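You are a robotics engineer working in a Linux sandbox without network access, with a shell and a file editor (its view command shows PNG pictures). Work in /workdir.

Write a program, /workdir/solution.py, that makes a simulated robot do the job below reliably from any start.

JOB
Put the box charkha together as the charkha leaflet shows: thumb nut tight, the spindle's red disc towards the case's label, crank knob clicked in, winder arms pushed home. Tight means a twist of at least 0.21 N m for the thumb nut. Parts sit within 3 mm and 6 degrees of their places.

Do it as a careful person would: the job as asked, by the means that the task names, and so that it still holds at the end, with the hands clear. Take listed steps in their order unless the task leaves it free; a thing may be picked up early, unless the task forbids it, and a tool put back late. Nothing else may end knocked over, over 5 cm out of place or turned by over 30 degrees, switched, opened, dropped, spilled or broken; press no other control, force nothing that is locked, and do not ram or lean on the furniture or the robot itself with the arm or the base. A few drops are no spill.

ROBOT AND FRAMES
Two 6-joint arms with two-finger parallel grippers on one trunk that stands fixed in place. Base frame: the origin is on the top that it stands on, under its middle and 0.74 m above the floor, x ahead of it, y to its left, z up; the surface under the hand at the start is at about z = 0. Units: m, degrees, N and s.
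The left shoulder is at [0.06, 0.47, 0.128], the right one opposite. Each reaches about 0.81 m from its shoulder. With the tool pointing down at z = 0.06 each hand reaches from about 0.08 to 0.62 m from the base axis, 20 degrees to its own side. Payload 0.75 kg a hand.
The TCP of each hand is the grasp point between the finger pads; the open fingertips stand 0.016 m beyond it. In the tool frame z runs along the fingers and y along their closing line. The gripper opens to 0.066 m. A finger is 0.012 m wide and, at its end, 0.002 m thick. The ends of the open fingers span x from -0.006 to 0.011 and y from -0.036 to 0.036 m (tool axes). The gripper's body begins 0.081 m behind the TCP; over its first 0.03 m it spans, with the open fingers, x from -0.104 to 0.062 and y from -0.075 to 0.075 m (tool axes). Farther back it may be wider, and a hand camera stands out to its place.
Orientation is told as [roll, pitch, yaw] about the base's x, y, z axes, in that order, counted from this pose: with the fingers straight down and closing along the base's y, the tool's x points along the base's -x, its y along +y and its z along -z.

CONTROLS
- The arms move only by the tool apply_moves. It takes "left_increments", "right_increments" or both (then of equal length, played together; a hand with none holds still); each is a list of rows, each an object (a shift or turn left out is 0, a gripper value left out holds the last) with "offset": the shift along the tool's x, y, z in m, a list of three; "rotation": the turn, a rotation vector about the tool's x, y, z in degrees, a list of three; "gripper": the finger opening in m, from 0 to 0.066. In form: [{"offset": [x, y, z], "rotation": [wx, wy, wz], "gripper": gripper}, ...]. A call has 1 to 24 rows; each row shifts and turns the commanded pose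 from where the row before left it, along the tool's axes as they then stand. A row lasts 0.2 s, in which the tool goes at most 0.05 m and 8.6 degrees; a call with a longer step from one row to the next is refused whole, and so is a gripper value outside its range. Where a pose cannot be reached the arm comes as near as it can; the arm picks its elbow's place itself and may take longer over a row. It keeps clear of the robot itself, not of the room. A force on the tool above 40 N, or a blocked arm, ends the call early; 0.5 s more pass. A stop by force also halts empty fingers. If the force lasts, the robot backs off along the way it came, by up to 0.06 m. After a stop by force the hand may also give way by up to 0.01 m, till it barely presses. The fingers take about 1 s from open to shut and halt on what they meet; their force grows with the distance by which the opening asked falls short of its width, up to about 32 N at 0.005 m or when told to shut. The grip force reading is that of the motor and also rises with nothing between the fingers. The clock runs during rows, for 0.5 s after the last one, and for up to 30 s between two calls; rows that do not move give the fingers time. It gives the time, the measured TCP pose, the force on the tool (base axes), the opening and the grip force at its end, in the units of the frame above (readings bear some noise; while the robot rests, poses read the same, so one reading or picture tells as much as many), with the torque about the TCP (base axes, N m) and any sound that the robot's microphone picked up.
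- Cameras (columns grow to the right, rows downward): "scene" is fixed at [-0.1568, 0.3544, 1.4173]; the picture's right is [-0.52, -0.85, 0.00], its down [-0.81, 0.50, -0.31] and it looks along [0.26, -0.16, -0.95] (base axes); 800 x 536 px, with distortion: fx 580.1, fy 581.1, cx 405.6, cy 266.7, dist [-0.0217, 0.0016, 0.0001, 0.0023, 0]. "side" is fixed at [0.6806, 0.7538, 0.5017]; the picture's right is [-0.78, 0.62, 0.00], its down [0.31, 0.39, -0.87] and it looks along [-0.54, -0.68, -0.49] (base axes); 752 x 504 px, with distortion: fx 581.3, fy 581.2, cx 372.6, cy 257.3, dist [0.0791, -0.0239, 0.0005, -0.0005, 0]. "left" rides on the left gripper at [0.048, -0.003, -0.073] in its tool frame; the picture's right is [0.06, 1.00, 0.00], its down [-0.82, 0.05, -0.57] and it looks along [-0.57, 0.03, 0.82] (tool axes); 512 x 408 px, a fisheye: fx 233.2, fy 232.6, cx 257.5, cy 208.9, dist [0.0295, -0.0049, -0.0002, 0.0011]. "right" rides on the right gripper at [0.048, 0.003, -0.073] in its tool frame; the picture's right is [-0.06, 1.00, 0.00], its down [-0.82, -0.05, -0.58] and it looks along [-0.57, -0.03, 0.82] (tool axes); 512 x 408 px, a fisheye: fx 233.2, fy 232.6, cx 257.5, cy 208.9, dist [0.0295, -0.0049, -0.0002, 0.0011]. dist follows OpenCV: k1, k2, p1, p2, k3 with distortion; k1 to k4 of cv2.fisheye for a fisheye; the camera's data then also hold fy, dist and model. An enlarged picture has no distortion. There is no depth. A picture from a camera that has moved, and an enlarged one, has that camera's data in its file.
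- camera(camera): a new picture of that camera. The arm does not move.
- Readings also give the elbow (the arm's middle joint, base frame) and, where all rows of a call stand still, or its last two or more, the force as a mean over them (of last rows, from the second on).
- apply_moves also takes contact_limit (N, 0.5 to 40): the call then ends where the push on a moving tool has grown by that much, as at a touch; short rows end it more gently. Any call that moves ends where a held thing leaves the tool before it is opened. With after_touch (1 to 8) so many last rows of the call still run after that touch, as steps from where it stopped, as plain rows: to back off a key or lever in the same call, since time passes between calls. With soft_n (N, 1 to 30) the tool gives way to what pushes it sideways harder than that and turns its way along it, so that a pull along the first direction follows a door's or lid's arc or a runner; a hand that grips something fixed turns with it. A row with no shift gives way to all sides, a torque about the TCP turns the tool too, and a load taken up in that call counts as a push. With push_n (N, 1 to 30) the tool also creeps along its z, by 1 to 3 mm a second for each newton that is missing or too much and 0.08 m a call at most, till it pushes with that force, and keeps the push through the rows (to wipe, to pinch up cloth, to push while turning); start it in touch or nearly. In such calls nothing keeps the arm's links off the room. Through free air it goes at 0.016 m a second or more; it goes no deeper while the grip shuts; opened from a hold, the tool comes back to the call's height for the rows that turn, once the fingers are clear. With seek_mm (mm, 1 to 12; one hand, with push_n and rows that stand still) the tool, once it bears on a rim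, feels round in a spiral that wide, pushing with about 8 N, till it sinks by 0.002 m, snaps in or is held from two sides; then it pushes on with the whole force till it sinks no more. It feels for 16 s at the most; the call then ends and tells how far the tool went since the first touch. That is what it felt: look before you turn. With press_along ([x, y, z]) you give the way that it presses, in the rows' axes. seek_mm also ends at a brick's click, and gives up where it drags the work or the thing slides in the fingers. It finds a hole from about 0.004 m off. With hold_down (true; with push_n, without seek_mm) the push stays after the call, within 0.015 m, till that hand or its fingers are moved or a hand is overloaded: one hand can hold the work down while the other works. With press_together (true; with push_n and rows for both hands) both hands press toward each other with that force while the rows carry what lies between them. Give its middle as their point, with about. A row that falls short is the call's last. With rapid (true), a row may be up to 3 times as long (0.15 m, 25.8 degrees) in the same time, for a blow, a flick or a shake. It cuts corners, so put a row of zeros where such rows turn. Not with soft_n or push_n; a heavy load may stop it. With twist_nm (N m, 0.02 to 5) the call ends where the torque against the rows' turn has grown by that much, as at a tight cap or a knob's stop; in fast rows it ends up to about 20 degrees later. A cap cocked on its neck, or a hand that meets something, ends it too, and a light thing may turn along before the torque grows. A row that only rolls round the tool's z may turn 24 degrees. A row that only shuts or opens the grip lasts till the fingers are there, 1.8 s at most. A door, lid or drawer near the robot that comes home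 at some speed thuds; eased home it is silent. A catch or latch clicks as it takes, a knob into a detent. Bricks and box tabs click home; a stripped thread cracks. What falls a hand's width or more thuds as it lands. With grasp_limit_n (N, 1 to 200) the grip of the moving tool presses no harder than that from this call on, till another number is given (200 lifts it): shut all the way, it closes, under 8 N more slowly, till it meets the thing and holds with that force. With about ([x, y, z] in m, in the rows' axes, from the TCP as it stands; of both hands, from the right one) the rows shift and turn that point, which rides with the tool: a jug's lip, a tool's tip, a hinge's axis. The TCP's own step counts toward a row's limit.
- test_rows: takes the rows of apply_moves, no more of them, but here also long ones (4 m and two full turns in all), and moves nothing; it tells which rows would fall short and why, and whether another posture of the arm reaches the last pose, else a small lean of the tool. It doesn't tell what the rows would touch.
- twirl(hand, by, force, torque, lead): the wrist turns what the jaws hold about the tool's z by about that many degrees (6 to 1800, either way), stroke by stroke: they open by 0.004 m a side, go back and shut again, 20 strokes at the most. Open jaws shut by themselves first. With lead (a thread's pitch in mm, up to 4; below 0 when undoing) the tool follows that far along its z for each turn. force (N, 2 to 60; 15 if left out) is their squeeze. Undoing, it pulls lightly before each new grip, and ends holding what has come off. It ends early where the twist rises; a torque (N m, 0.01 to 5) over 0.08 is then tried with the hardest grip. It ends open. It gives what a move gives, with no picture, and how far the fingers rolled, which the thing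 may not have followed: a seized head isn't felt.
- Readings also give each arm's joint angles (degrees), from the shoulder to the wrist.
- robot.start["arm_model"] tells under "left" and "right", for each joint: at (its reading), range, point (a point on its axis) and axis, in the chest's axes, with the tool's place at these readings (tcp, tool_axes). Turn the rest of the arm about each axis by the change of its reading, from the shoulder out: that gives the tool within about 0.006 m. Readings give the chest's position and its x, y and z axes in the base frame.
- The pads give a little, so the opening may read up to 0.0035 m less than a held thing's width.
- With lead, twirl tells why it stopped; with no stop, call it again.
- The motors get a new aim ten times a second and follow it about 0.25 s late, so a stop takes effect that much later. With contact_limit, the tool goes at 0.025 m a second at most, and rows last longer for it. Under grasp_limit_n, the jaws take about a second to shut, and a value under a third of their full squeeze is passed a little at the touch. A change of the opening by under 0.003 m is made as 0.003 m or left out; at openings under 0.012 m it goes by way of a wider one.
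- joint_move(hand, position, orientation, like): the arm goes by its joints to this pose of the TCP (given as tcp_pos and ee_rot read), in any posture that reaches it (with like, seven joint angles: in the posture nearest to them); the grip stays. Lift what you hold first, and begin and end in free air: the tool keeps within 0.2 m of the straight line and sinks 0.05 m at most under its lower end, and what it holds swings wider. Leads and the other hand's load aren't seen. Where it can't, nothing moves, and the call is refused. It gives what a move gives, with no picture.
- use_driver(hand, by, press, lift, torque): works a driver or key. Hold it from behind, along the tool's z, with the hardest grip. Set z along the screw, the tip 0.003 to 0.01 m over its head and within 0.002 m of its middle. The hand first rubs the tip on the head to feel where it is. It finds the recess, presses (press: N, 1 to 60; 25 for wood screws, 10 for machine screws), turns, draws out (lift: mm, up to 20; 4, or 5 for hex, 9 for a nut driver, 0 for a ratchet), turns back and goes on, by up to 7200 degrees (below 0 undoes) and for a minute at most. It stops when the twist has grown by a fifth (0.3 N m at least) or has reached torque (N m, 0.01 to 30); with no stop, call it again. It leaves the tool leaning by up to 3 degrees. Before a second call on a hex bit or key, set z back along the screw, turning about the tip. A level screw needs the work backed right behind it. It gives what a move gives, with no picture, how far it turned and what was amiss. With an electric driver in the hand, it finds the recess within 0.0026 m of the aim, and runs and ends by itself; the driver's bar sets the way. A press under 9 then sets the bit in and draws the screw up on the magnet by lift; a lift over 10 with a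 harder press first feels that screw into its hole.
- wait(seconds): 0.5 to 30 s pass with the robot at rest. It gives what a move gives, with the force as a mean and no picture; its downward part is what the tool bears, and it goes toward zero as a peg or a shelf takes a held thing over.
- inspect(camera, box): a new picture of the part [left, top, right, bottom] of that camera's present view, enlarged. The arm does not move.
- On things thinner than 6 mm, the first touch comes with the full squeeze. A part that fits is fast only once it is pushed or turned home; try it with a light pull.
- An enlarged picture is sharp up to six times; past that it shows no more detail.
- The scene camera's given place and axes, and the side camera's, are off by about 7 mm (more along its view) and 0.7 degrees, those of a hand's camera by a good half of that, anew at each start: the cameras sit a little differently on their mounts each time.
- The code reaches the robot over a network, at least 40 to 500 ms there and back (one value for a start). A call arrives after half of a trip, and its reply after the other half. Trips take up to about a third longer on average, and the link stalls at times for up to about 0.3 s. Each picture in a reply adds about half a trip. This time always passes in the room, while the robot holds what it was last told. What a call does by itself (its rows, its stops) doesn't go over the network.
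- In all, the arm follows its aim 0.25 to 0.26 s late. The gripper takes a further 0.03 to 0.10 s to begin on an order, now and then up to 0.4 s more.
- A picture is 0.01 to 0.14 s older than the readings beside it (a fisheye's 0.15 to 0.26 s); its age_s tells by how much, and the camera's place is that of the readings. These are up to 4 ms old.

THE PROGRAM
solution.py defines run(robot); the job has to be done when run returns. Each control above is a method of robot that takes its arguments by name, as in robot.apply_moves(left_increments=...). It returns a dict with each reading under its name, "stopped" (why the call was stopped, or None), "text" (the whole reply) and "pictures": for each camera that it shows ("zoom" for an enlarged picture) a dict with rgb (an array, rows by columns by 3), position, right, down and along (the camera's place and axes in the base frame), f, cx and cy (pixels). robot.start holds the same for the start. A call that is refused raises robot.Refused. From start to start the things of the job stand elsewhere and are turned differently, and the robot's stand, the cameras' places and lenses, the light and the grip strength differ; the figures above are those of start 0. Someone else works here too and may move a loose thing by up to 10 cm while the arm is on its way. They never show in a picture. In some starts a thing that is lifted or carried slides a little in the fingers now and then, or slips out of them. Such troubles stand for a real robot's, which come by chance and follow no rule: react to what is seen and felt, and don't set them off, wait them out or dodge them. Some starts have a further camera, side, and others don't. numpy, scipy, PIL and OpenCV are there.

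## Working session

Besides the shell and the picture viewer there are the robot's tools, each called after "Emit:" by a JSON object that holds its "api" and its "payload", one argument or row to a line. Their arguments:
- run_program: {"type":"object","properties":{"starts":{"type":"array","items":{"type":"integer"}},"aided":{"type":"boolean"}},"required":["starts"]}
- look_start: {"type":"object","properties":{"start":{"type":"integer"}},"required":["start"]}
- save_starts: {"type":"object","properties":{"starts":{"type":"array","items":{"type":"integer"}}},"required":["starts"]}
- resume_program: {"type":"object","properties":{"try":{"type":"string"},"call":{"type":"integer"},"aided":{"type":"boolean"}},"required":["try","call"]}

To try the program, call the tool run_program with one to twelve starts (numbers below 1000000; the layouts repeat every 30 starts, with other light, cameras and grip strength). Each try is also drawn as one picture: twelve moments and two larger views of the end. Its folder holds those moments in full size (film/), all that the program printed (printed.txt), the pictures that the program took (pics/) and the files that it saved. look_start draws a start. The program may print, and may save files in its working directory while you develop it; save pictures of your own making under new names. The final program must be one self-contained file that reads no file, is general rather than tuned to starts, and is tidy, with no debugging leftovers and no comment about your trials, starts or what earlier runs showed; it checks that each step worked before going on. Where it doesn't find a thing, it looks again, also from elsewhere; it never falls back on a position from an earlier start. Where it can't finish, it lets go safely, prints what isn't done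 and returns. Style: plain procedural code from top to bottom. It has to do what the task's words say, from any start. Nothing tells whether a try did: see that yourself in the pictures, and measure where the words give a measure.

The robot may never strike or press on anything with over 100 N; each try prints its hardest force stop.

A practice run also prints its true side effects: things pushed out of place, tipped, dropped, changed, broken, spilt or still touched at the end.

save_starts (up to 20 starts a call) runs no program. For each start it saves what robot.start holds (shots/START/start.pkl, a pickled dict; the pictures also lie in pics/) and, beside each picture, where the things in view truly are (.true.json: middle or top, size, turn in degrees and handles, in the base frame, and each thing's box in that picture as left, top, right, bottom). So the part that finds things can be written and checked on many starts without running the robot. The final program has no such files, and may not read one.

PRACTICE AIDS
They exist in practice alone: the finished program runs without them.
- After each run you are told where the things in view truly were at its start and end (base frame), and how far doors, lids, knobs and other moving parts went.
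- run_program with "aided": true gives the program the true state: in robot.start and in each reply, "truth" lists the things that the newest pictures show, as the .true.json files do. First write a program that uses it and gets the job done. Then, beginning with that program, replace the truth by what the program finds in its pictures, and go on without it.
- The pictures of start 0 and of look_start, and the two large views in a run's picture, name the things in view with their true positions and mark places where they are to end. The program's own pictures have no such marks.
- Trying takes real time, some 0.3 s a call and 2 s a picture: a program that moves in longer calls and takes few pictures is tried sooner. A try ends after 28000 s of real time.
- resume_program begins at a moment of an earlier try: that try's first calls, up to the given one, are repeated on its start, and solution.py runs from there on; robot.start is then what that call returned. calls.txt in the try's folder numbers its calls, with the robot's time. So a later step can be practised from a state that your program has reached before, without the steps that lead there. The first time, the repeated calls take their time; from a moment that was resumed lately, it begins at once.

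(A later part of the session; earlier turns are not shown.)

```bash
cd /workdir && ls src dev | tr '\n' ' '; echo; wc -l src/*; cat build.sh; ls runs/037_start103/pics | grep png | tr '\n' ' ' | cut -c1-3000; echo; sed -n 1,400p runs/037_start103/calls.txt | cut -c1-110 | awk 'NR>60' | head -150
```

```text
dev: __pycache__ bundle.pkl bundle.py cal13.pkl casefits.pkl casefits2.pkl core.py d_case.py d_case2.py d_fing.py d_fing2.py d_parts.py dimlib.py dims.py drv.py e1.py e7a.py ed.py em.py em2.py em3.py final_v1.py fr1.py fr2.py fr3.py fr4.py hooks.py kin.py lay.py lg.sh lib.py m0.png m1.png m2.png o1.txt o2.txt rep.py res.sh s.png s1.png sheet.py show.py slips.py src_c10 src_c4 src_c5 src_c6 src_c7 src_c8 src_c9 t.py t2.py t_arm.py t_bias.py t_cal.py t_cmd.py t_col.py t_d1.py t_drop.py t_edge.py t_find.py t_flip.py t_hole.py t_hunt.py t_land.py t_look.py t_look2.py t_plan.py t_re.py t_re2.py t_refit.py t_s.py t_sep.py t_shape.py t_surv.py t_w.py t_w2.py t_w3.py t_x.py tri.py truth.py undefined.py v1.py v2.py vis.py x_a.py x_b.py x_c.py x_dims.py x_full.py x_one.py x_probe.py x_survey.py x_tmp.py  src: a_math.py b_solids.py c_models.py d_fit.py e_arm.py f_clear.py g_look.py h_calib.py i_find.py j_survey.py k_plan.py l_handle.py m_fitting.py n_steps.py 
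   110 src/a_math.py
    90 src/b_solids.py
   160 src/c_models.py
   216 src/d_fit.py
   221 src/e_arm.py
   163 src/f_clear.py
    64 src/g_look.py
    53 src/h_calib.py
   251 src/i_find.py
   145 src/j_survey.py
   286 src/k_plan.py
   229 src/l_handle.py
   370 src/m_fitting.py
   201 src/n_steps.py
  2559 total
#!/bin/bash
# build.sh [dev script]: concatenates src into solution.py; "final" strips the debug lines
cd /workdir
if [ "$1" == final ]; then cat src/*.py | grep -v '#DBG' > solution.py
else cat src/*.py dev/hooks.py ${1:+dev/$1.py} > solution.py; fi
python3 -c "import ast;ast.parse(open('solution.py').read())" && wc -l solution.py
000_left.png 000_right.png 000_scene.png 000_side.png 007_right.png 008_zoom.png 011_right.png 012_zoom.png 014_right.png 017_right.png 019_right.png 021_right.png 024_right.png 026_right.png 029_right.png 031_right.png 038_left.png 039_zoom.png 041_left.png 042_zoom.png 045_left.png 047_left.png 050_left.png 052_left.png 054_left.png 057_left.png 059_left.png 062_left.png 065_left.png 067_left.png 073_right.png 075_right.png 083_zoom.png 091_zoom.png 095_left.png 096_zoom.png 097_zoom.png 106_left.png 107_zoom.png 110_left.png 111_zoom.png 118_left.png 119_zoom.png 123_zoom.png 133_zoom.png 139_left.png 141_left.png 143_left.png 145_left.png 148_left.png 150_left.png 153_left.png 155_left.png 157_left.png 159_left.png 162_left.png 164_left.png 166_left.png 168_left.png 172_zoom.png 178_right.png 183_left.png 186_left.png 188_left.png 190_left.png 196_right.png 198_right.png 200_right.png 202_right.png 205_right.png 209_left.png 211_left.png 213_left.png 216_left.png 220_right.png 222_right.png 224_right.png 227_right.png 231_left.png 233_left.png 235_left.png 237_left.png 242_right.png 244_right.png 246_right.png 248_right.png 252_left.png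 255_left.png 257_left.png 259_left.png 263_left.png 265_left.png 267_left.png 269_left.png 275_right.png 280_left.png 283_left.png 285_left.png 287_left.png 292_right.png 295_right.png 297_right.png 299_right.png 301_right.png 305_left.png 307_left.png 309_left.png 312_left.png 316_right.png 318_right.png 320_right.png 322_right.png 327_left.png 329_left.png 331_left.png 333_left.png 337_right.png 339_right.png 341_right.png 343_right.png 348_left.png 350_left.png 352_left.png 354_left.png 360_left.png 362_left.png 364_left.png 370_right.png 375_left.png 377_left.png 379_left.png 381_left.png 387_right.png 389_right.png 391_right.png 393_right.png 395_right.png 400_left.png 402_left.png 404_left.png 406_left.png 410_right.png 412_right.png 414_right.png 416_right.png 421_left.png 423_left.png 425_left.png 427_left.png 431_right.png 433_right.png 435_right.png 437_right.png 441_left.png 443_left.png 446_left.png 448_left.png 452_left.png 454_left.png 456_left.png 458_left.png 463_right.png 469_left.png 471_left.png 473_left.png 475_left.png 480_right.png 482_right.png 484_right.png 486_right.png 489_right.png 493_left.png 495_left.png 497_left.png 499_left.png 503_right.png 505_right.png 507_right.png 509_right.png 514_left.png 516_left.png 518_left.png 520_left.png 524_right.png 526_right.png 528_right.png 530_right.png 534_left.png 536_left.png 538_left.png 540_left.png 545_left.png 547_left.png 549_left.png 551_left.png 556_right.png 561_left.png 563_left.png 565_left.png 567_left.png 573_right.png 577_left.png 580_left.png 584_right.png 586_right.png 588_right.png 590_right.png 595_left.png 597_left.png 599_left.png 601_left.png 605_right.png 607_right.png 609_right.png 611_right.png 615_left.png 617_left.png 619_left.png 621_left.png 626_right.png 628_right.png 630_right.png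 632_right.png 636_left.png 638_

61 89.9 s camera
62 113.9 s apply_moves
63 115.0 s joint_move
64 118.6 s apply_moves
65 119.9 s wait
66 120.3 s inspect
67 123.1 s apply_moves
68 125.5 s apply_moves
69 127.7 s apply_moves
70 129.7 s apply_moves
71 131.4 s apply_moves
72 132.7 s wait
73 133.1 s inspect
74 135.5 s apply_moves
75 136.9 s wait
76 137.3 s camera
77 137.8 s inspect
78 139.8 s inspect
79 141.8 s apply_moves
80 143.1 s apply_moves
81 145.4 s apply_moves
82 147.7 s apply_moves
83 150.0 s apply_moves
84 151.4 s wait
85 151.8 s camera
86 152.3 s inspect
87 156.0 s apply_moves
88 157.4 s wait
89 157.8 s camera
90 158.3 s inspect
91 162.1 s apply_moves
92 164.4 s apply_moves
93 165.9 s apply_moves
94 168.6 s apply_moves
95 169.9 s wait
96 170.3 s camera
97 171.0 s inspect
98 177.1 s apply_moves
99 178.4 s wait
100 178.8 s inspect
101 181.3 s apply_moves
102 183.6 s apply_moves
103 185.9 s apply_moves
104 188.1 s apply_moves
105 189.6 s apply_moves
106 191.3 s apply_moves
107 192.7 s wait
108 193.1 s inspect
109 197.7 s apply_moves
110 199.1 s wait
111 203.1 s apply_moves
112 204.2 s joint_move
113 204.6 s camera
114 206.3 s apply_moves
115 206.7 s camera
116 211.0 s apply_moves
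117 211.4 s camera
118 213.6 s apply_moves
119 214.0 s camera
120 216.4 s apply_moves
121 216.7 s camera
122 219.7 s apply_moves
123 220.1 s camera
124 228.7 s apply_moves
125 229.1 s camera
126 231.0 s apply_moves
127 231.4 s camera
128 233.6 s apply_moves
129 233.9 s camera
130 236.1 s apply_moves
131 236.5 s camera
132 247.5 s apply_moves
133 247.9 s camera
134 250.1 s apply_moves
135 250.5 s camera
136 252.6 s apply_moves
137 253.0 s camera
138 255.2 s apply_moves
139 255.6 s camera
140 275.9 s apply_moves
141 277.3 s wait
142 277.7 s inspect
143 282.4 s apply_moves
144 283.5 s joint_move
145 289.3 s apply_moves
146 290.6 s apply_moves
147 291.1 s camera
148 297.1 s apply_moves
149 298.4 s apply_moves
150 299.5 s joint_move
151 303.9 s apply_moves
152 304.3 s camera
153 308.2 s apply_moves
154 308.6 s camera
155 312.0 s apply_moves
156 312.4 s camera
157 314.6 s apply_moves
158 314.9 s camera
159 321.0 s apply_moves
160 322.3 s apply_moves
161 323.4 s joint_move
162 327.8 s apply_moves
163 328.2 s camera
164 337.2 s apply_moves
165 337.6 s camera
166 339.9 s apply_moves
167 340.3 s camera
168 343.3 s apply_moves
169 343.7 s camera
170 345.8 s apply_moves
171 346.2 s camera
172 353.4 s apply_moves
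173 354.5 s joint_move
174 358.1 s apply_moves
175 358.5 s camera
176 360.8 s apply_moves
177 361.2 s camera
178 363.4 s apply_moves
179 363.8 s camera
180 367.7 s apply_moves
181 368.1 s camera
182 376.8 s apply_moves
183 377.8 s joint_move
184 381.0 s apply_moves
185 381.3 s camera
186 383.5 s apply_moves
187 383.8 s camera
188 386.0 s apply_moves
189 386.4 s camera
190 389.3 s apply_moves
191 389.7 s camera
192 397.5 s apply_moves
193 398.5 s joint_move
194 401.1 s apply_moves
195 401.5 s camera
196 403.7 s apply_moves
197 404.0 s camera
198 406.2 s apply_moves
199 406.6 s camera
200 408.7 s apply_moves
201 409.1 s camera
202 414.7 s apply_moves
203 415.8 s joint_move
204 418.4 s apply_moves
205 418.8 s camera
206 421.1 s apply_moves
207 421.6 s camera
208 423.7 s apply_moves
209 424.1 s camera
210 426.2 s apply_moves
```

```bash
cd /workdir && grep -n "^def " solution.py | awk -F'def ' '{print $1 $2}' | cut -c1-120
```

```text
29:rot_x(a):
34:rot_y(a):
39:rot_z(a):
44:rot(vector):
48:rotvec(R):
52:pose(R=np.eye(3), p=(0, 0, 0)):
59:shift(x, y, z):
63:twist(x):
68:untwist(M):
72:apply(M, X):
76:unit(v):
80:wrap(a, period=2 * np.pi):
84:bearing(degrees):
88:heading(v):
92:tilt_of(M):
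96:turn_onto(a, b):
102:about(point, R):
107:upright(p, yaw=0.0):
113:cell(normals, points, corners, colour):
121:loft(rings, colour):
138:rect(x0, x1, y0, y1, z):
142:circle(r, z, x=0.0, y=0.0, n=32):
148:box(x0, x1, y0, y1, z0, z1, colour):
152:lathe(profile, colour, x=0.0, y=0.0, n=32):
156:bulk(model):
161:opening(ring, normal, colour):
168:join(*models):
172:skin(model, gap=4 * MM):
189:placed(model, M):
214:bore(r, z, x=0.0):
218:case_fittings():
224:case_model():
233:holder_model():
242:wheel_model(r, low, high, top):
247:hub_model():
254:winder_arm_model():
289:skin_of(kind):
294:middle_of(kind):
298:alike(kind, a, b):
305:end_for_end(kind, M):
310:details_of(kind):
317:stances(kind):
332:slants(kind):
340:finger(side, g):
346:seen_fingers(g):
353:gripper(g):
366:pixels(view, X):
379:pixel_rays(view):
388:in_picture(view, u, margin=4):
396:tones(rgb):
402:cast(scene, eye, rays):
426:outline(model, M, view, others=(), gap=5.0, most=450):
462:linearise(samples, M, view):
473:toned(view, level=0):
481:strength(change, step):
486:likeness(change, step):
492:read_at(image, u):
497:search(sets, M, spread, rng, count=700):
524:edge_offsets(view, samples, u, n, reach):
542:fit(model, start, views, sigma, others=()):
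594:links(arm, q):
604:joint_angles(arm, M):
615:tool_pose(arm, q=None):
620:aim(arm, M):
625:in_range(q, spare=0.0):
629:droop(q):
634:friction(q):
639:ask(arm, control, **arguments):
647:take_readings(reply):
657:set_up_arms(robot):
670:lose_command(arm):
675:renew_command(arm):
690:play(arm, commands, **options):
718:follow(arm, path, **options):
728:slide(arm, goal, step=0.02, start=None, **options):
740:move(arm, goal, step=0.02, start=None):
747:approach(arm, goal, way, beyond=0.0):
761:settle(arm, goal, way, tolerance):
774:roll(arm, angle, pace=22 * DEG, **options):
785:rest(arm):
790:set_fingers(arm, width, slack=True):
803:add_thing(kind, M, **more):
808:of_kind(kind):
812:the(kind):
816:forget(thing):
821:dismiss(thing):
827:relocate(thing, M):
836:doubted():
841:in_hand(thing):
845:obstacles(*but):
851:clutter(*but):
858:room_round(kind, M, others):
862:gap_to(model, M, points, most=0.03):
873:lowest(model, M):
877:arm_gap(arm, q, opening, points, load=None):
894:raised(arm, M, height):
904:spaced(arm, a, b, gap):
911:route(arm, goal):
929:travel(arm, goal):
941:go(arm, goal):
953:park(arm):
961:camera_pose(picture):
966:aimed(view):
975:take_picture(arm, points=None, margin=14):
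991:viewpoints(arm, target, distance, way=-UP, yaws=range(0, 360, 30)):
1008:nearest_arms(point):
1012:look_at(arm, target, distance, **more):
1028:fit_mount(arm, views):
1039:about_camera(view, M, shift_sigma, turn_sigma):
1046:sight_case(view, case, doubt):
1057:misfits(arm, errors, case_pose):
1063:calibrate_both(case):
1081:shades(view):
1087:learn_cloth(arm, views):
1093:grown(mask, by):
1097:render(scene, view):
1104:surfaces(view):
1121:table_votes(views):
1132:guess_case(views):
1147:map_strangers(views):
1169:solids(*but):
1174:loose(kind, M, shifts, turns):
1180:backdrop(view, odd):
1187:odd_pixels(view, anywhere):
1206:blobs_in(view, anywhere):
1228:floor_under(blob):
1234:match_shape(blob, kind, stance, floor):
1254:colour_fits(kind, shade):
1265:best_views(views, kind, M, count=3):
1278:confirm(kind, M, views, lean=0.002):
1291:explain(blob, options, views, count, lean):
1305:find_parts(views, kinds, anywhere=False):
1331:missing_kinds():
1335:adopt(found, least):
1351:recognise(views, least, anywhere=False):
1360:look_at_fingers(arm):
1374:sweep(arm, spots, distance, yaws=(0,)):
1379:calibrate(case, views, doubts):
1390:survey():
1426:look_down(spot, distance, **more):
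1437:find_case_again():
1452:hunt(kind):
1492:opening_for(width):
1496:blindness(kind, tool):
1505:holds(kind):
1522:spins(kind, M):
1531:squared(kind, M):
1538:strain(q, M):
1544:near_robot(arm, M):
1548:robot_allows(arm, M, width):
1557:spot(M, out=UP, stroke=0.0):
1562:seat(base, R, p, stroke, way=UP, tip=(0, 0, 0), **more):
1568:on_base(s):
1574:site(thing, spots, least=3 * MM, slope=0.15):
1583:from_above(M, place):
1588:best_reach(arm, hold, place):
1613:reachable(options, place):
1619:cheapest(options, place, limit=np.inf):
1628:free_places(thing):
1639:stopovers(thing, first, second):
1653:rests(thing, places, stance):
1661:like_usual(kind, M):
1666:every_hold(thing):
1676:ways_to_take(thing, every):
1693:fitting(options):
1699:by_way_of(thing, stance, firsts, seconds, best):
1716:plan_turn(thing, usable, here):
1734:plan_carry(thing, seats, direct=True):
1759:above(M, height, way=UP):
1763:place_of(thing):
1771:close_up(arm, kind, M, margin=16):
1775:look_closely(arm, thing):
1796:holding(arm, give=6):
1802:check_hold(arm):
1807:measure_grip(arm, doubt, views=()):
1831:rise(arm):
1839:let_go(arm):
1848:come_down(arm, thing, M):
1861:grasp(arm, thing, hold, M):
1879:lift(arm):
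1889:reach_with_load(arm, spots):
1899:set_down(arm, M, where):
1918:put_aside(arm):
1933:clear_hands():
1950:take(thing, seats, direct=True):
1963:fetch(kind, seats):
1978:mouth_of(s):
1982:in_sight(scene, eye, points):
1987:find_hole(wheel, view):
2008:measure_case(views, doubt):
2020:lose_sight(thing):
2025:fit_part(thing, start, views, shifts, turns):
2032:measure_base(arm, s, wide, doubt):
2053:measure_both(arm, s, doubt):
2067:spin_to(s, M):
2075:measure_seated(arm, thing):
2094:sits(thing, off):
2101:check_seated(arm, thing):
2131:peek(arm, hover, s):
2149:line_up(arm, seats):
2175:short_of(arm, M, s):
2179:slip_on(arm, seats):
2194:slide_home(arm, M, s, extra=3 * MM):
2202:grip_anew(arm, back):
2210:hover_at(arm, M):
2216:twist_on(arm, enough, steps):
2226:run_down(arm, M, s):
2246:tighten(arm, M, s):
2254:turned_by(base):
2260:swing_true(arm, s):
2272:clicked():
2276:press_till_click(arm, forces):
2282:click_home(arm, M, s):
2289:push_home(arm, M, s):
2301:reach_in_place(thing, options):
2310:take_nut_anew(nut):
2320:finish_knob(knob):
2337:seats_for(kind):
2360:sockets(hub):
2365:free_seats(kind):
2370:look_for_hole():
2392:make_room():
2405:begun(kind):
2415:fit_one(kind):
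2443:report(trouble):
2447:complete(kind):
2465:touch_up(thing):
2482:all_still_sit():
2497:leave():
2510:run(robot):
```

```bash
cd /workdir && sed -n 1,590p solution.py
```

```text
"""Put the box charkha together, part by part, in the order of its leaflet.

The hand cameras do all the measuring: 3D models of the parts, the case and the
fingers are fitted to the edges in their pictures. A first look round finds the
case, calibrates both arms by it and finds the parts. Each part is then taken,
measured in the fingers together with its seat, fitted, and looked at once more.
A step that does not work out raises Trouble; the hands are then emptied, what is
missing is looked for, and the step is tried again.

Poses are 4 x 4 matrices in m and radians; models and finger openings are in mm.
"""
from functools import lru_cache

import cv2
import numpy as np
from scipy.optimize import least_squares
from scipy.spatial import ConvexHull, cKDTree
from scipy.spatial.transform import Rotation

MM = 1e-3
DEG = np.pi / 180
UP = np.array([0.0, 0.0, 1.0])
inv = np.linalg.inv
norm = np.linalg.norm


# ---------------------------------------------------------------- poses

def rot_x(a):
    c, s = np.cos(a), np.sin(a)
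    return np.array([[1, 0, 0], [0, c, -s], [0, s, c]])


def rot_y(a):
    c, s = np.cos(a), np.sin(a)
    return np.array([[c, 0, s], [0, 1, 0], [-s, 0, c]])


def rot_z(a):
    c, s = np.cos(a), np.sin(a)
    return np.array([[c, -s, 0], [s, c, 0], [0, 0, 1]])


def rot(vector):
    return cv2.Rodrigues(np.asarray(vector, float))[0]


def rotvec(R):
    return Rotation.from_matrix(R[:3, :3]).as_rotvec()


def pose(R=np.eye(3), p=(0, 0, 0)):
    M = np.eye(4)
    M[:3, :3] = R
    M[:3, 3] = p
    return M


def shift(x, y, z):
    return pose(p=(x, y, z))


def twist(x):
    """Pose from a shift and a rotation vector."""
    return pose(rot(x[3:6]), x[:3])


def untwist(M):
    return np.r_[M[:3, 3], rotvec(M)]


def apply(M, X):
    return np.asarray(X) @ M[:3, :3].T + M[:3, 3]


def unit(v):
    return v / (norm(v, axis=-1, keepdims=True) + 1e-15)


def wrap(a, period=2 * np.pi):
    return (a + period / 2) % period - period / 2


def bearing(degrees):
    return np.cos(degrees * DEG), np.sin(degrees * DEG), 0


def heading(v):
    return np.arctan2(v[1], v[0])


def tilt_of(M):
    return np.arccos(np.clip(M[2, 2], -1, 1))


def turn_onto(a, b):
    """The shortest rotation that takes the direction a to the direction b."""
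    axis = np.cross(a, b)
    return rot(unit(axis) * np.arctan2(norm(axis), np.dot(a, b)))


def about(point, R):
    """A rotation about a point."""
    return pose(R, point - R @ point)


def upright(p, yaw=0.0):
    return pose(rot_z(yaw), p)


# ---------------------------------------------------------------- solid models (sizes in mm)

def cell(normals, points, corners, colour):
    """A convex piece of a model: its planes, bounding sphere and colour."""
    corners = corners.reshape(-1, 3)
    middle = (corners.min(0) + corners.max(0)) / 2
    return {"planes": np.c_[normals, (normals * points).sum(1)], "corners": corners, "middle": middle,
            "radius": norm(corners - middle, axis=1).max(), "colour": np.r_[colour, 0.0][:4]}


def loft(rings, colour):
    """A solid through parallel convex polygons. An edge is its two ends and its two face normals."""
    V = np.asarray(rings, float) * MM
    cap = unit(np.cross(V[0], np.roll(V[0], -1, 0)).sum(0))
    if cap @ (V[-1].mean(0) - V[0].mean(0)) < 0:
        V, cap = V[:, ::-1], -cap
    W = np.roll(V, -1, 1)
    n = unit(np.cross(W[1:] - V[:-1], V[1:] - W[:-1]))
    caps = np.tile(cap, (1, V.shape[1], 1))
    bands = np.concatenate([-caps, n, caps])
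    edges = np.concatenate([np.stack([V, W, bands[:-1], bands[1:]], 2).reshape(-1, 4, 3),
                            np.stack([V[:-1], V[1:], n, np.roll(n, 1, 1)], 2).reshape(-1, 4, 3)])
    cells = [cell(np.vstack([n[k], -cap, cap]), np.vstack([V[k], V[k, 0], V[k + 1, 0]]), V[k:k + 2], colour)
             for k in range(len(V) - 1) if (V[k + 1, 0] - V[k, 0]) @ cap > 1e-6]
    return {"edges": edges, "cells": cells}


def rect(x0, x1, y0, y1, z):
    return [(x0, y0, z), (x1, y0, z), (x1, y1, z), (x0, y1, z)]


def circle(r, z, x=0.0, y=0.0, n=32):
    a = np.arange(n) * 2 * np.pi / n
    r = r * (1 + (np.pi / n) ** 2 / 3)
    return np.c_[x + r * np.cos(a), y + r * np.sin(a), np.full(n, z)]


def box(x0, x1, y0, y1, z0, z1, colour):
    return loft([rect(x0, x1, y0, y1, z0), rect(x0, x1, y0, y1, z1)], colour)


def lathe(profile, colour, x=0.0, y=0.0, n=32):
    return loft([circle(r, z, x, y, n) for r, z in profile], colour)


def bulk(model):
    """The model as something that only hides what lies behind it."""
    return {"edges": model["edges"][:0], "cells": model["cells"]}


def opening(ring, normal, colour):
    """A hole's mouth, as a dark patch on a face."""
    ring, normal = np.asarray(ring, float), np.asarray(normal, float)
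    patch = loft([ring - 0.1 * normal, ring + 0.02 * normal], colour)
    return {"edges": patch["edges"][len(ring):2 * len(ring)], "cells": patch["cells"]}


def join(*models):
    return {"edges": np.concatenate([m["edges"] for m in models]), "cells": sum((m["cells"] for m in models), [])}


def skin(model, gap=4 * MM):
    """Points all over a model's surface, about so far apart."""
    points = []
    for c in model["cells"]:
        low, high = c["corners"].reshape(2, -1, 1, 3)
        outlines = [low, high]
        for ring in (low, high):
            outlines += list(np.linspace(ring, ring.mean(0), 2 + int(norm(ring - ring.mean(0), axis=2).max() / gap)))
        outlines += list(np.linspace(low, high, 2 + int(norm(high - low, axis=2).max() / gap)))
        for ring in outlines:
            side = np.roll(ring, 1, 0) - ring
            along = np.linspace(0, 1, 1 + int(norm(side, axis=2).max() / gap), endpoint=False)
            points.append((ring + along[:, None] * side).reshape(-1, 3))
    points = np.vstack(points)
    return points[np.unique(np.round(points / gap), axis=0, return_index=True)[1]]


def placed(model, M):
    R, p = M[:3, :3], M[:3, 3]
    edges = model["edges"] @ R.T
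    edges[:, :2] += p
    cells = []
    for c in model["cells"]:
        n = c["planes"][:, :3] @ R.T
        cells.append(dict(c, planes=np.c_[n, c["planes"][:, 3] + n @ p], corners=apply(M, c["corners"]),
                          middle=apply(M, c["middle"])))
    return {"edges": edges, "cells": cells}


# ---------------------------------------------------------------- the kit and the gripper

CLOTH, HOLE, BLACK = (95, 115, 135), (45, 32, 22), (62, 60, 60)
TEAK, BEECH, MAPLE, ROSEWOOD, RED = (170, 115, 78), (225, 178, 112), (238, 200, 135), (105, 64, 58), (215, 40, 45)
# A fourth value marks a metal: it mirrors what is round it, so its edges may show any step in tone.
STEEL, BRASS = (170, 158, 145, 1), (205, 165, 60, 1)
ALUMINIUM, MIRROR = (190, 188, 182, 1), (150, 160, 170, 1)

FLOOR, RIM, STUD_X, TALL_X, SHORT_X = 16, 24.45, -108, -22, 105
STUD_TOP, TALL_TOP, SHORT_TOP = 42.3, 85.6, 66.2
HOLDER_HOLE, NOTCH_X, CRANK_X, DISC_TOP, SOCKET_Z = 22, -26, 48, 11.2, 31.5


def bore(r, z, x=0.0):
    return opening(circle(r, z, x, 0, 16), UP, HOLE)


def case_fittings():
    pins = [lathe([(2.8, FLOOR), (2.8, top - 2), (1.9, top)], STEEL, x, 0, 12)
            for x, top in ((STUD_X, STUD_TOP), (TALL_X, TALL_TOP), (SHORT_X, SHORT_TOP))]
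    return join(*pins, *[box(-166, -126.4, y - 3.1, y + 3.1, FLOOR, 20.8, ROSEWOOD) for y in (-32.9, 32.9)])


def case_model():
    outer, inner = (-190.1, 190.1, -80, 80), (-183.2, 183.2, -73.15, 73.15)
    rims = loft([rect(*outer, 0), rect(*outer, RIM), rect(*inner, RIM + 1e-4), rect(*inner, FLOOR)], TEAK)
    boards = [box(*outer, 0, FLOOR, TEAK)]
    boards += [box(*outer[:2], inner[k], outer[k], 0, RIM, TEAK) for k in (2, 3)]
    boards += [box(inner[k], outer[k], *outer[2:], 0, RIM, TEAK) for k in (0, 1)]
    return join({"edges": rims["edges"][4:16], "cells": []}, *map(bulk, boards), case_fittings())


def holder_model():
    pieces = [box(-38, 38, -29, 29, 0, 11.7, BEECH), bore(3.55, 11.7, HOLDER_HOLE)]
    for s in (1, -1):
        pieces.append(box(NOTCH_X - 10.9, NOTCH_X + 10.9, 21.05 * s, 29 * s, 11.7, 33.8, BEECH))
        pieces += [loft([rect(NOTCH_X + k * gap, NOTCH_X + k * 10.9, 21.05 * s, 29 * s, z)
                         for gap, z in ((2.1, 33.8), (2.1, 39.7), (5.9, 45.9))], BEECH) for k in (1, -1)]
    return join(*pieces)


def wheel_model(r, low, high, top):
    return join(lathe([(r, low), (r, high)], BEECH, n=56), lathe([(15, high + 0.7), (15, top - 0.7)], BEECH),
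                bulk(lathe([(15, 0), (15, top - 1), (14, top)], BEECH)), bore(3.25, top))


def hub_model():
    socket = opening([(25, y, SOCKET_Z + z) for y, z in ((-6.3, -6.1), (6.3, -6.1), (6.3, 6.1), (-6.3, 6.1))],
                     (1, 0, 0), (15, 10, 10))
    return join(box(-25, 25, -25, 25, 20, 42, ROSEWOOD), lathe([(15, 0), (15, 20)], ROSEWOOD),
                *[placed(socket, upright((0, 0, 0), k * np.pi / 2)) for k in range(4)])


def winder_arm_model():
    bar = loft([[(x, -w, 6 - w), (x, w, 6 - w), (x, w, 6 + w), (x, -w, 6 + w)]
                for x, w in ((-44.1, 4.35), (-40, 6.08), (44.1, 6.08))], MAPLE)
    return join(bar, lathe([(4.45, 12.08), (2.45, 27.7), (4.8, 36), (3.05, 39.1)], MAPLE, 37.1, 0, 12))


MODELS = {
    "case": case_model(),
    "spindle holder": holder_model(),
    "thumb nut": join(opening(circle(13.85, 17), UP, ALUMINIUM), bore(3.28, 17.05),
                      bulk(lathe([(13.85, 5), (13.85, 16.9)], MIRROR)), bulk(lathe([(7, 0), (7, 5)], MIRROR))),
    "spindle": join(lathe([(1.45, -42), (1.45, 80), (0.8, 82)], STEEL, n=8), lathe([(10.65, 36.1), (10.65, 38.1)], RED),
                    lathe([(5.5, -19), (6.75, -17.5), (6.75, -4), (4.95, 0), (6.75, 4), (6.75, 17.5), (5.5, 19)],
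                          BLACK, n=16)),
    "brass bush": join(lathe([(8.4, 0), (8.98, 0.6), (8.98, 11.5), (8.4, 12.1)], BRASS), bore(3.28, 12.1)),
    "small wheel": wheel_model(44, 15.85, 24.2, 40),
    "large wheel": wheel_model(66, 1, DISC_TOP, 32),
    "crank knob": join(lathe([(1.7, 0), (2.87, 1.9), (2.87, 10)], STEEL, n=12),
                       lathe([(7.9, 10), (7.9, 13.1), (6.45, 17), (8.93, 26.1), (8.85, 36.8), (5, 41)], RED, n=20)),
    "winder hub": hub_model(),
    "winder arm": winder_arm_model(),
    "spindle rest": join(box(-32, 32, -18, 18, 0, 7.3, TEAK),
                         *[box(21 * s, 29 * s, 2.2 * k, 10 * k, 7.3, 24.8, TEAK) for s in (1, -1) for k in (1, -1)]),
    "knob block": join(box(-30, 30, -20, 20, 0, 20, TEAK), bore(3.5, 20)),
    "mast": lathe([(50, 0), (50, 45), (28, 65), (28, 400)], BLACK, n=12),
    "arm base": lathe([(103, 0), (103, 15), (78, 30), (78, 160)], BLACK, n=16),
}
CRANK_HOLE = join(bulk(MODELS["large wheel"]), bore(3.2, DISC_TOP, CRANK_X))
ON_REST = pose(rot_y(np.pi / 2), (0, 0, 21.3 * MM))
ROUND = ("thumb nut", "brass bush", "small wheel", "large wheel", "crank knob", "spindle")
SPINNING = (*ROUND, "winder hub")
REVERSIBLE = ("brass bush", "small wheel")


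@lru_cache(None)
def skin_of(kind):
    return skin(MODELS[kind], {"mast": 12, "arm base": 12, "case": 5}.get(kind, 3.5) * MM)


@lru_cache(None)
def middle_of(kind):
    return skin_of(kind).mean(0) * ((0, 0, 1) if kind in ROUND else 1)


def alike(kind, a, b):
    """Whether a part stands in the same way with either of these directions of its own frame up."""
    if kind in REVERSIBLE:
        return abs(abs(a[2]) - abs(b[2])) < 0.1
    return abs(a[2] - b[2]) < 0.1 if kind in SPINNING else a @ b > 0.96


def end_for_end(kind, M):
    return about(apply(M, middle_of(kind)) if kind == "crank knob" else M[:3, 3], rot_z(np.pi)) @ M


@lru_cache(None)
def details_of(kind):
    """A model's short edges alone: they tell its ends apart."""
    edges = MODELS[kind]["edges"]
    return dict(MODELS[kind], edges=edges[norm(edges[:, 1] - edges[:, 0], axis=1) < 30 * MM])


@lru_cache(None)
def stances(kind):
    """The poses in which a part can lie on a flat top, its middle over the origin; the usual one first."""
    planes = ConvexHull(np.vstack([c["corners"] for c in MODELS[kind]["cells"]])).equations
    down, height = planes[:, :3], -(planes[:, :3] @ middle_of(kind) + planes[:, 3])
    steady = (height / np.maximum(down @ down.T, 1e-9)).min(1) > height - 1e-6
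    upright_first = down[:, 2] < -0.999 if kind not in ("crank knob", "spindle") else 0
    found = []
    for k in np.argsort(height - upright_first):
        if steady[k] and height[k] < 2.4 * height.min() and not any(alike(kind, -down[k], M[2, :3]) for M in found):
            R = turn_onto(down[k], -UP) if down[k, 2] < 0.999 else rot_x(np.pi)
            found.append(pose(R, UP * height[k] - R @ middle_of(kind)))
    return found


@lru_cache(None)
def slants(kind):
    """The same for a part that leans on something, at all slants."""
    tilts = np.arange(8, 90 if kind in REVERSIBLE else 180, 10) * DEG
    tilts = tilts if kind in ROUND else np.arccos(np.linspace(0.99, -0.99, 120))
    turns = [rot_y(tilt) @ rot_z(2.4 * k) for k, tilt in enumerate(tilts)]
    return [pose(R, -R @ middle_of(kind) * (1, 1, 0) - lowest(MODELS[kind], pose(R)) * UP) for R in turns]


def finger(side, g):
    return loft([rect(-20.3, 17.8, side * (g / 2 + 5.1), side * (g / 2 + 25.2), -35),
                 rect(-1.9, 8, side * g / 2, side * (g / 2 + 1.5), 15.9)], BLACK)


@lru_cache(64)
def seen_fingers(g):
    """The fingers at an opening of g mm as the hand camera sees them, in the tool's frame."""
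    return join(*[dict(finger(s, g), edges=finger(s, g)["edges"][4:]) for s in (1, -1)],
                *[bulk(box(-30, 28, s * (g / 2 + 5), s * (g / 2 + 70), -68, -27, BLACK)) for s in (1, -1)])


@lru_cache(64)
def gripper(g):
    """The room that the hand takes at an opening of g mm, with some to spare round its body."""
    return join(*[finger(s, g) for s in (1, -1)],
                *[box(-26, 24, s * (g / 2 + 4), s * (g / 2 + 44), -81, -30, BLACK) for s in (1, -1)],
                box(-110, 67, -80, 80, -150, -76, BLACK), box(28, 68, -22, 22, -81, -66, BLACK),
                box(-40, 40, -40, 40, -240, -150, BLACK))


# ---------------------------------------------------------------- fitting models to pictures

SURE = 0.5  # the share of a model's outline that has to lie on edges for a fit to be believed


def pixels(view, X):
    """Where points of the camera's frame lie in the picture."""
    x, y, z = X[..., 0], X[..., 1], X[..., 2]
    if view.get("model") == "fisheye":
        r = np.hypot(x, y) + 1e-12
        t = np.arctan2(r, z)
        k1, k2, k3, k4 = view["dist"]
        s = t * (1 + t * t * (k1 + t * t * (k2 + t * t * (k3 + t * t * k4)))) / r
    else:
        s = 1 / np.maximum(z, 1e-3)
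    return np.stack([view["cx"] + view["f"] * s * x, view["cy"] + view.get("fy", view["f"]) * s * y], -1)


def pixel_rays(view):
    """The direction of each pixel of a fisheye picture, in the camera's frame."""
    h, w = view["rgb"].shape[:2]
    x, y = np.meshgrid((np.arange(w) - view["cx"]) / view["f"], (np.arange(h) - view["cy"]) / view["fy"])
    r, t = np.hypot(x, y) + 1e-12, np.linspace(0, 1.55, 300)
    t = np.interp(r, (pixels(view, np.c_[np.sin(t), 0 * t, np.cos(t)])[:, 0] - view["cx"]) / view["f"], t)
    return np.stack([np.sin(t) * x / r, np.sin(t) * y / r, np.cos(t)], -1).astype(np.float32)


def in_picture(view, u, margin=4):
    h, w = view["rgb"].shape[:2]
    ok = (u[..., 0] > margin) & (u[..., 0] < w - 1 - margin) & (u[..., 1] > margin) & (u[..., 1] < h - 1 - margin)
    if view.get("model") == "fisheye":
        ok &= np.hypot(u[..., 0] - view["cx"], u[..., 1] - view["cy"]) < 0.48 * w - margin
    return ok


def tones(rgb):
    """Brightness and two hue channels, on a log scale so that shadows change only the first."""
    g = np.log(np.asarray(rgb, np.float32) + 24)
    return np.stack([g.mean(-1) / 0.3, (g[..., 0] - g[..., 2]) / 0.22, (g[..., 0] - g[..., 1]) / 0.18], -1)


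def cast(scene, eye, rays):
    """Distance to, and shaded colour of, the first solid along each ray."""
    depth = np.full(len(rays), 9.0)
    colour = np.tile(np.r_[CLOTH, 0.0], (len(rays), 1))
    for model, M in scene:
        R = M[:3, :3]
        o, d = (eye - M[:3, 3]) @ R, rays @ R
        for c in model["cells"]:
            to = c["middle"] - o
            near = np.flatnonzero(to @ to - np.maximum(d @ to, 0) ** 2 < c["radius"] ** 2)
            if len(near) == 0:
                continue
            n = c["planes"][:, :3]
            rate = d[near] @ n.T
            t = (c["planes"][:, 3] - n @ o) / np.where(rate == 0, 1e-12, rate)
            entry = np.where(rate < 0, t, -1.0)
            face = entry.argmax(1)
            first = entry[np.arange(len(near)), face]
            hit = (first > 0) & (first < np.where(rate >= 0, t, 9.0).min(1)) & (first < depth[near])
            depth[near[hit]] = first[hit]
            colour[near[hit]] = c["colour"] * (0.5 + 0.5 * np.maximum(n[face[hit]] @ R[2], -0.3))[:, None]
    return depth, colour


def outline(model, M, view, others=(), gap=5.0, most=450):
    """Sample points on the model's visible edges, with the step in tone expected across each."""
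    C = view["pose"]
    eye, E = C[:3, 3], model["edges"]
    to_eye = apply(inv(M), eye) - E[:, 0]
    front, front2 = (to_eye * E[:, 2]).sum(1) > 0, (to_eye * E[:, 3]).sum(1) > 0
    index = np.flatnonzero((front != front2) | (front & ((E[:, 2] * E[:, 3]).sum(1) < 0.87)))
    K = inv(C) @ M
    steps = np.linspace(0, 1, 9)
    ends = apply(K, E[index, :1] + steps[:, None] * (E[index, 1:2] - E[index, :1]))
    u = pixels(view, ends)
    seen = in_picture(view, u, -60) & (ends[..., 2] > 0.01)
    length = np.minimum(norm(np.diff(u, axis=1), axis=2), 300) * (seen[:, 1:] | seen[:, :-1])
    total = np.r_[0, np.cumsum(length)]
    gap = max(gap, total[-1] / (2 * most))
    at = np.arange(gap / 2, total[-1], gap)
    k = np.searchsorted(total, at) - 1
    edge, part = index[k // 8], (k % 8 + (at - total[k]) / (total[k + 1] - total[k])) / 8
    X = E[edge, 0] + part[:, None] * (E[edge, 1] - E[edge, 0])
    D = unit(E[edge, 1] - E[edge, 0])
    ok = in_picture(view, pixels(view, apply(K, X)))
    X, D = X[ok], D[ok]
    to = apply(M, X) - eye
    ray = unit(to)
    across = unit(np.cross(ray, D @ M[:3, :3].T)) / view["f"]
    scene = [(model, M), *others, *[hider for hider in view["hiders"] if hider[0] is not model]]
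    depth, colour = cast(scene, eye, np.vstack([unit(ray + across), unit(ray - across)]))
    depth, colour = depth.reshape(2, -1), colour.reshape(2, -1, 4)
    step = tones(colour[0, :, :3]) - tones(colour[1, :, :3])
    matt = colour[..., 3:].max(0) == 0
    slack = 0.6 * MM + 4 * norm(to, axis=1) / view["f"]
    ok = (depth.max(0) > norm(to, axis=1) - slack) & (depth.min(0) > norm(to, axis=1) - 6 * slack)
    ok &= norm(step, axis=1) > 0.4
    return {"X": X[ok], "D": D[ok], "step": unit(step * matt)[ok], "weight": np.minimum(1, norm(step[ok], axis=1) / 2)}


def linearise(samples, M, view):
    """Pixels and normals of the samples, and how the pixels move with a twist of the model."""
    K = inv(view["pose"]) @ M
    X = samples["X"]
    P = apply(K, X)
    u = pixels(view, P)
    J = np.stack([(pixels(view, P + 1e-6 * K[:3, a]) - u) / 1e-6 for a in range(3)], 2)
    tangent = unit((J @ samples["D"][..., None])[..., 0])
    return u, np.c_[-tangent[:, 1], tangent[:, 0]], np.concatenate([J, np.cross(X[:, None], J)], 2)


def toned(view, level=0):
    """The picture's tones, halved in size so many times."""
    levels = view.setdefault("tones", [])
    while len(levels) <= level:
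        levels.append(cv2.pyrDown(levels[-1]) if levels else tones(view["rgb"]))
    return levels[level]


def strength(change, step):
    """How much of a measured change in tone counts: all that goes with the expected step, else a part of it."""
    return np.maximum((change * step).sum(-1), np.where(step.any(-1), 0.6, 0.75) * norm(change, axis=-1))


def likeness(change, step):
    """How well measured changes in tone agree with the expected steps, from 0 to 1."""
    along = np.maximum(strength(change, step), 0) ** 2
    return along / (along + 0.25) * along / ((change * change).sum(-1) + 1e-6)


def read_at(image, u):
    u = u.astype(np.float32)
    return cv2.remap(image, u[..., 0], u[..., 1], cv2.INTER_LINEAR, borderMode=cv2.BORDER_REPLICATE)


def search(sets, M, spread, rng, count=700):
    """A coarse-to-fine random search for the twist that lays the samples on like edges."""
    lin = []
    for view, samples in sets:
        pick = slice(None, None, 1 + len(samples["X"]) * len(sets) // 160)
        lin.append((view, samples["step"][pick].astype(np.float32), samples["weight"][pick],
                    *[a[pick] for a in linearise(samples, M, view)]))
    x = rng.standard_normal((count, 6)) @ spread.T
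    x[0], size, to_sigma = 0, 1.0, inv(spread)
    while True:
        score, finest = -0.01 * (norm(x @ to_sigma.T, axis=1) ** 2) / 6, True
        for view, step, weight, u, n, J in lin:
            reach = size * np.sqrt(((n[:, None] @ J @ spread) ** 2).sum((1, 2)).mean())
            level = int(np.clip(np.ceil(np.log2(reach / 3.5)), 0, 4))
            finest &= reach < 1.6
            at = (u + (x @ J.reshape(-1, 6).T).reshape(len(x), -1, 2)) / 2 ** level
            image = toned(view, level)
            change = read_at(image, at + 1.3 * n) - read_at(image, at - 1.3 * n)
            score += likeness(change, step) @ weight / weight.sum() / len(lin)
        best = x[np.argsort(-score)[:12]]
        if finest or size < 0.02:
            return best[0]
        size /= 2
        x = best[np.arange(count // 2) % 12] + size * rng.standard_normal((count // 2, 6)) @ spread.T
        x[:12] = best


def edge_offsets(view, samples, u, n, reach):
    """For each sample, the likeliest edge along its normal: its change in tone, its distance and its likeness."""
    s = np.arange(-reach - 3, reach + 3.01, 0.5)
    line = u[:, None] + s[:, None] * n[:, None]
    side = 1.5 * np.c_[n[:, 1], -n[:, 0]][:, None]
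    profile = sum(read_at(toned(view), line + k * side) for k in (-1, 0, 1)) / 3
    k = np.arange(-5, 6) * 0.5
    kernel = k * np.exp(-k * k / 1.3)
    change = cv2.filter2D(profile, -1, (3 * kernel / (kernel @ k))[None].astype(np.float32))[:, 5:-5]
    s = s[6:-6]
    along = strength(change, samples["step"][:, None])
    peak = (along[:, 1:-1] > along[:, :-2]) & (along[:, 1:-1] >= along[:, 2:])
    like = likeness(change[:, 1:-1], samples["step"][:, None]) * peak
    j, i = (like * np.exp(-(s / reach) ** 2)).argmax(1), np.arange(len(u))
    a, b, c = along[i, j], along[i, j + 1], along[i, j + 2]
    return change[i, j + 1], s[j] + np.clip(0.25 * (a - c) / np.minimum(a - 2 * b + c, -1e-6), -0.5, 0.5), like[i, j]


def fit(model, start, views, sigma, others=()):
    """Fit a model to pictures. sigma says how far it may be from start, along and about its own axes.

    Blur shifts an edge towards its darker side, so that shift is fitted too, for each of the three tones.
    Returns the pose, the share of its outline that lies on like edges, and the pose's covariance.
    """
    spread = np.diag(sigma) if np.ndim(sigma) == 1 else sigma
    prior = np.diag([0, 0, 0, 0, 0, 0, 8.0, 16, 16])
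    prior[:6, :6] = inv(spread @ spread.T)
    M, H, score, x = start, prior, 0.0, np.zeros(9)
    for stage, reaches in enumerate([(), (4, 3), (2.5, 2, 2)]):
        sets = [(v, outline(v.get("subject", model), M, v, others)) for v in views]
        sets = [(v, s) for v, s in sets if len(s["X"]) >= 8]
        if not sets:
            return start, 0.0, spread @ spread.T
        if stage == 0:
            M = M @ twist(search(sets, M, spread, np.random.default_rng(0)))
        for reach in reaches:
            rows = []
            for view, samples in sets:
                u, n, J = linearise(samples, M, view)
                change, d, like = edge_offsets(view, samples, u, n, reach)
                rows.append(np.c_[(n[:, None] @ J)[:, 0], np.tanh(change / 3), d, like, samples["weight"]])
            rows = np.vstack(rows)
            J, d, like, weight = rows[:, :9], *rows[:, 9:].T
            x, away = np.r_[np.zeros(6), x[6:]], np.r_[untwist(inv(start) @ M), 0, 0, 0]
            for width in (0.8, 0.55, 0.35, 0.35) if reach == 4 else (0.35,) * 4:
                w = like * weight / (1 + ((d - J @ x) / (width * reach)) ** 2) ** 2
                H = prior + J.T @ (J * w[:, None])
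                x = np.linalg.solve(H, J.T @ (w * d) - prior @ away)
            M = M @ twist(x[:6])
            score = np.average(np.minimum(1, like / 0.4) * (np.abs(d - J @ x) < 1.2), weights=weight)
    return M, score, inv(H)[:6, :6]


# ---------------------------------------------------------------- the arms

DOWN = np.diag([-1.0, 1.0, -1.0])
UPPER_ARM, FOREARM, HAND = np.array([0.05955, 0, 0.3]), 0.3, 0.1997
LOWEST = np.radians([-76, -100, 19, -165, 10, -173])
HIGHEST = np.radians([76, 69, 172, 165, 124, 173])
LEEWAY = np.radians([2, 2, 11, 5, 3, 6])
OPEN, EMPTY = 66, 1.5

arms = {}
sounds = []


class Trouble(Exception):
```

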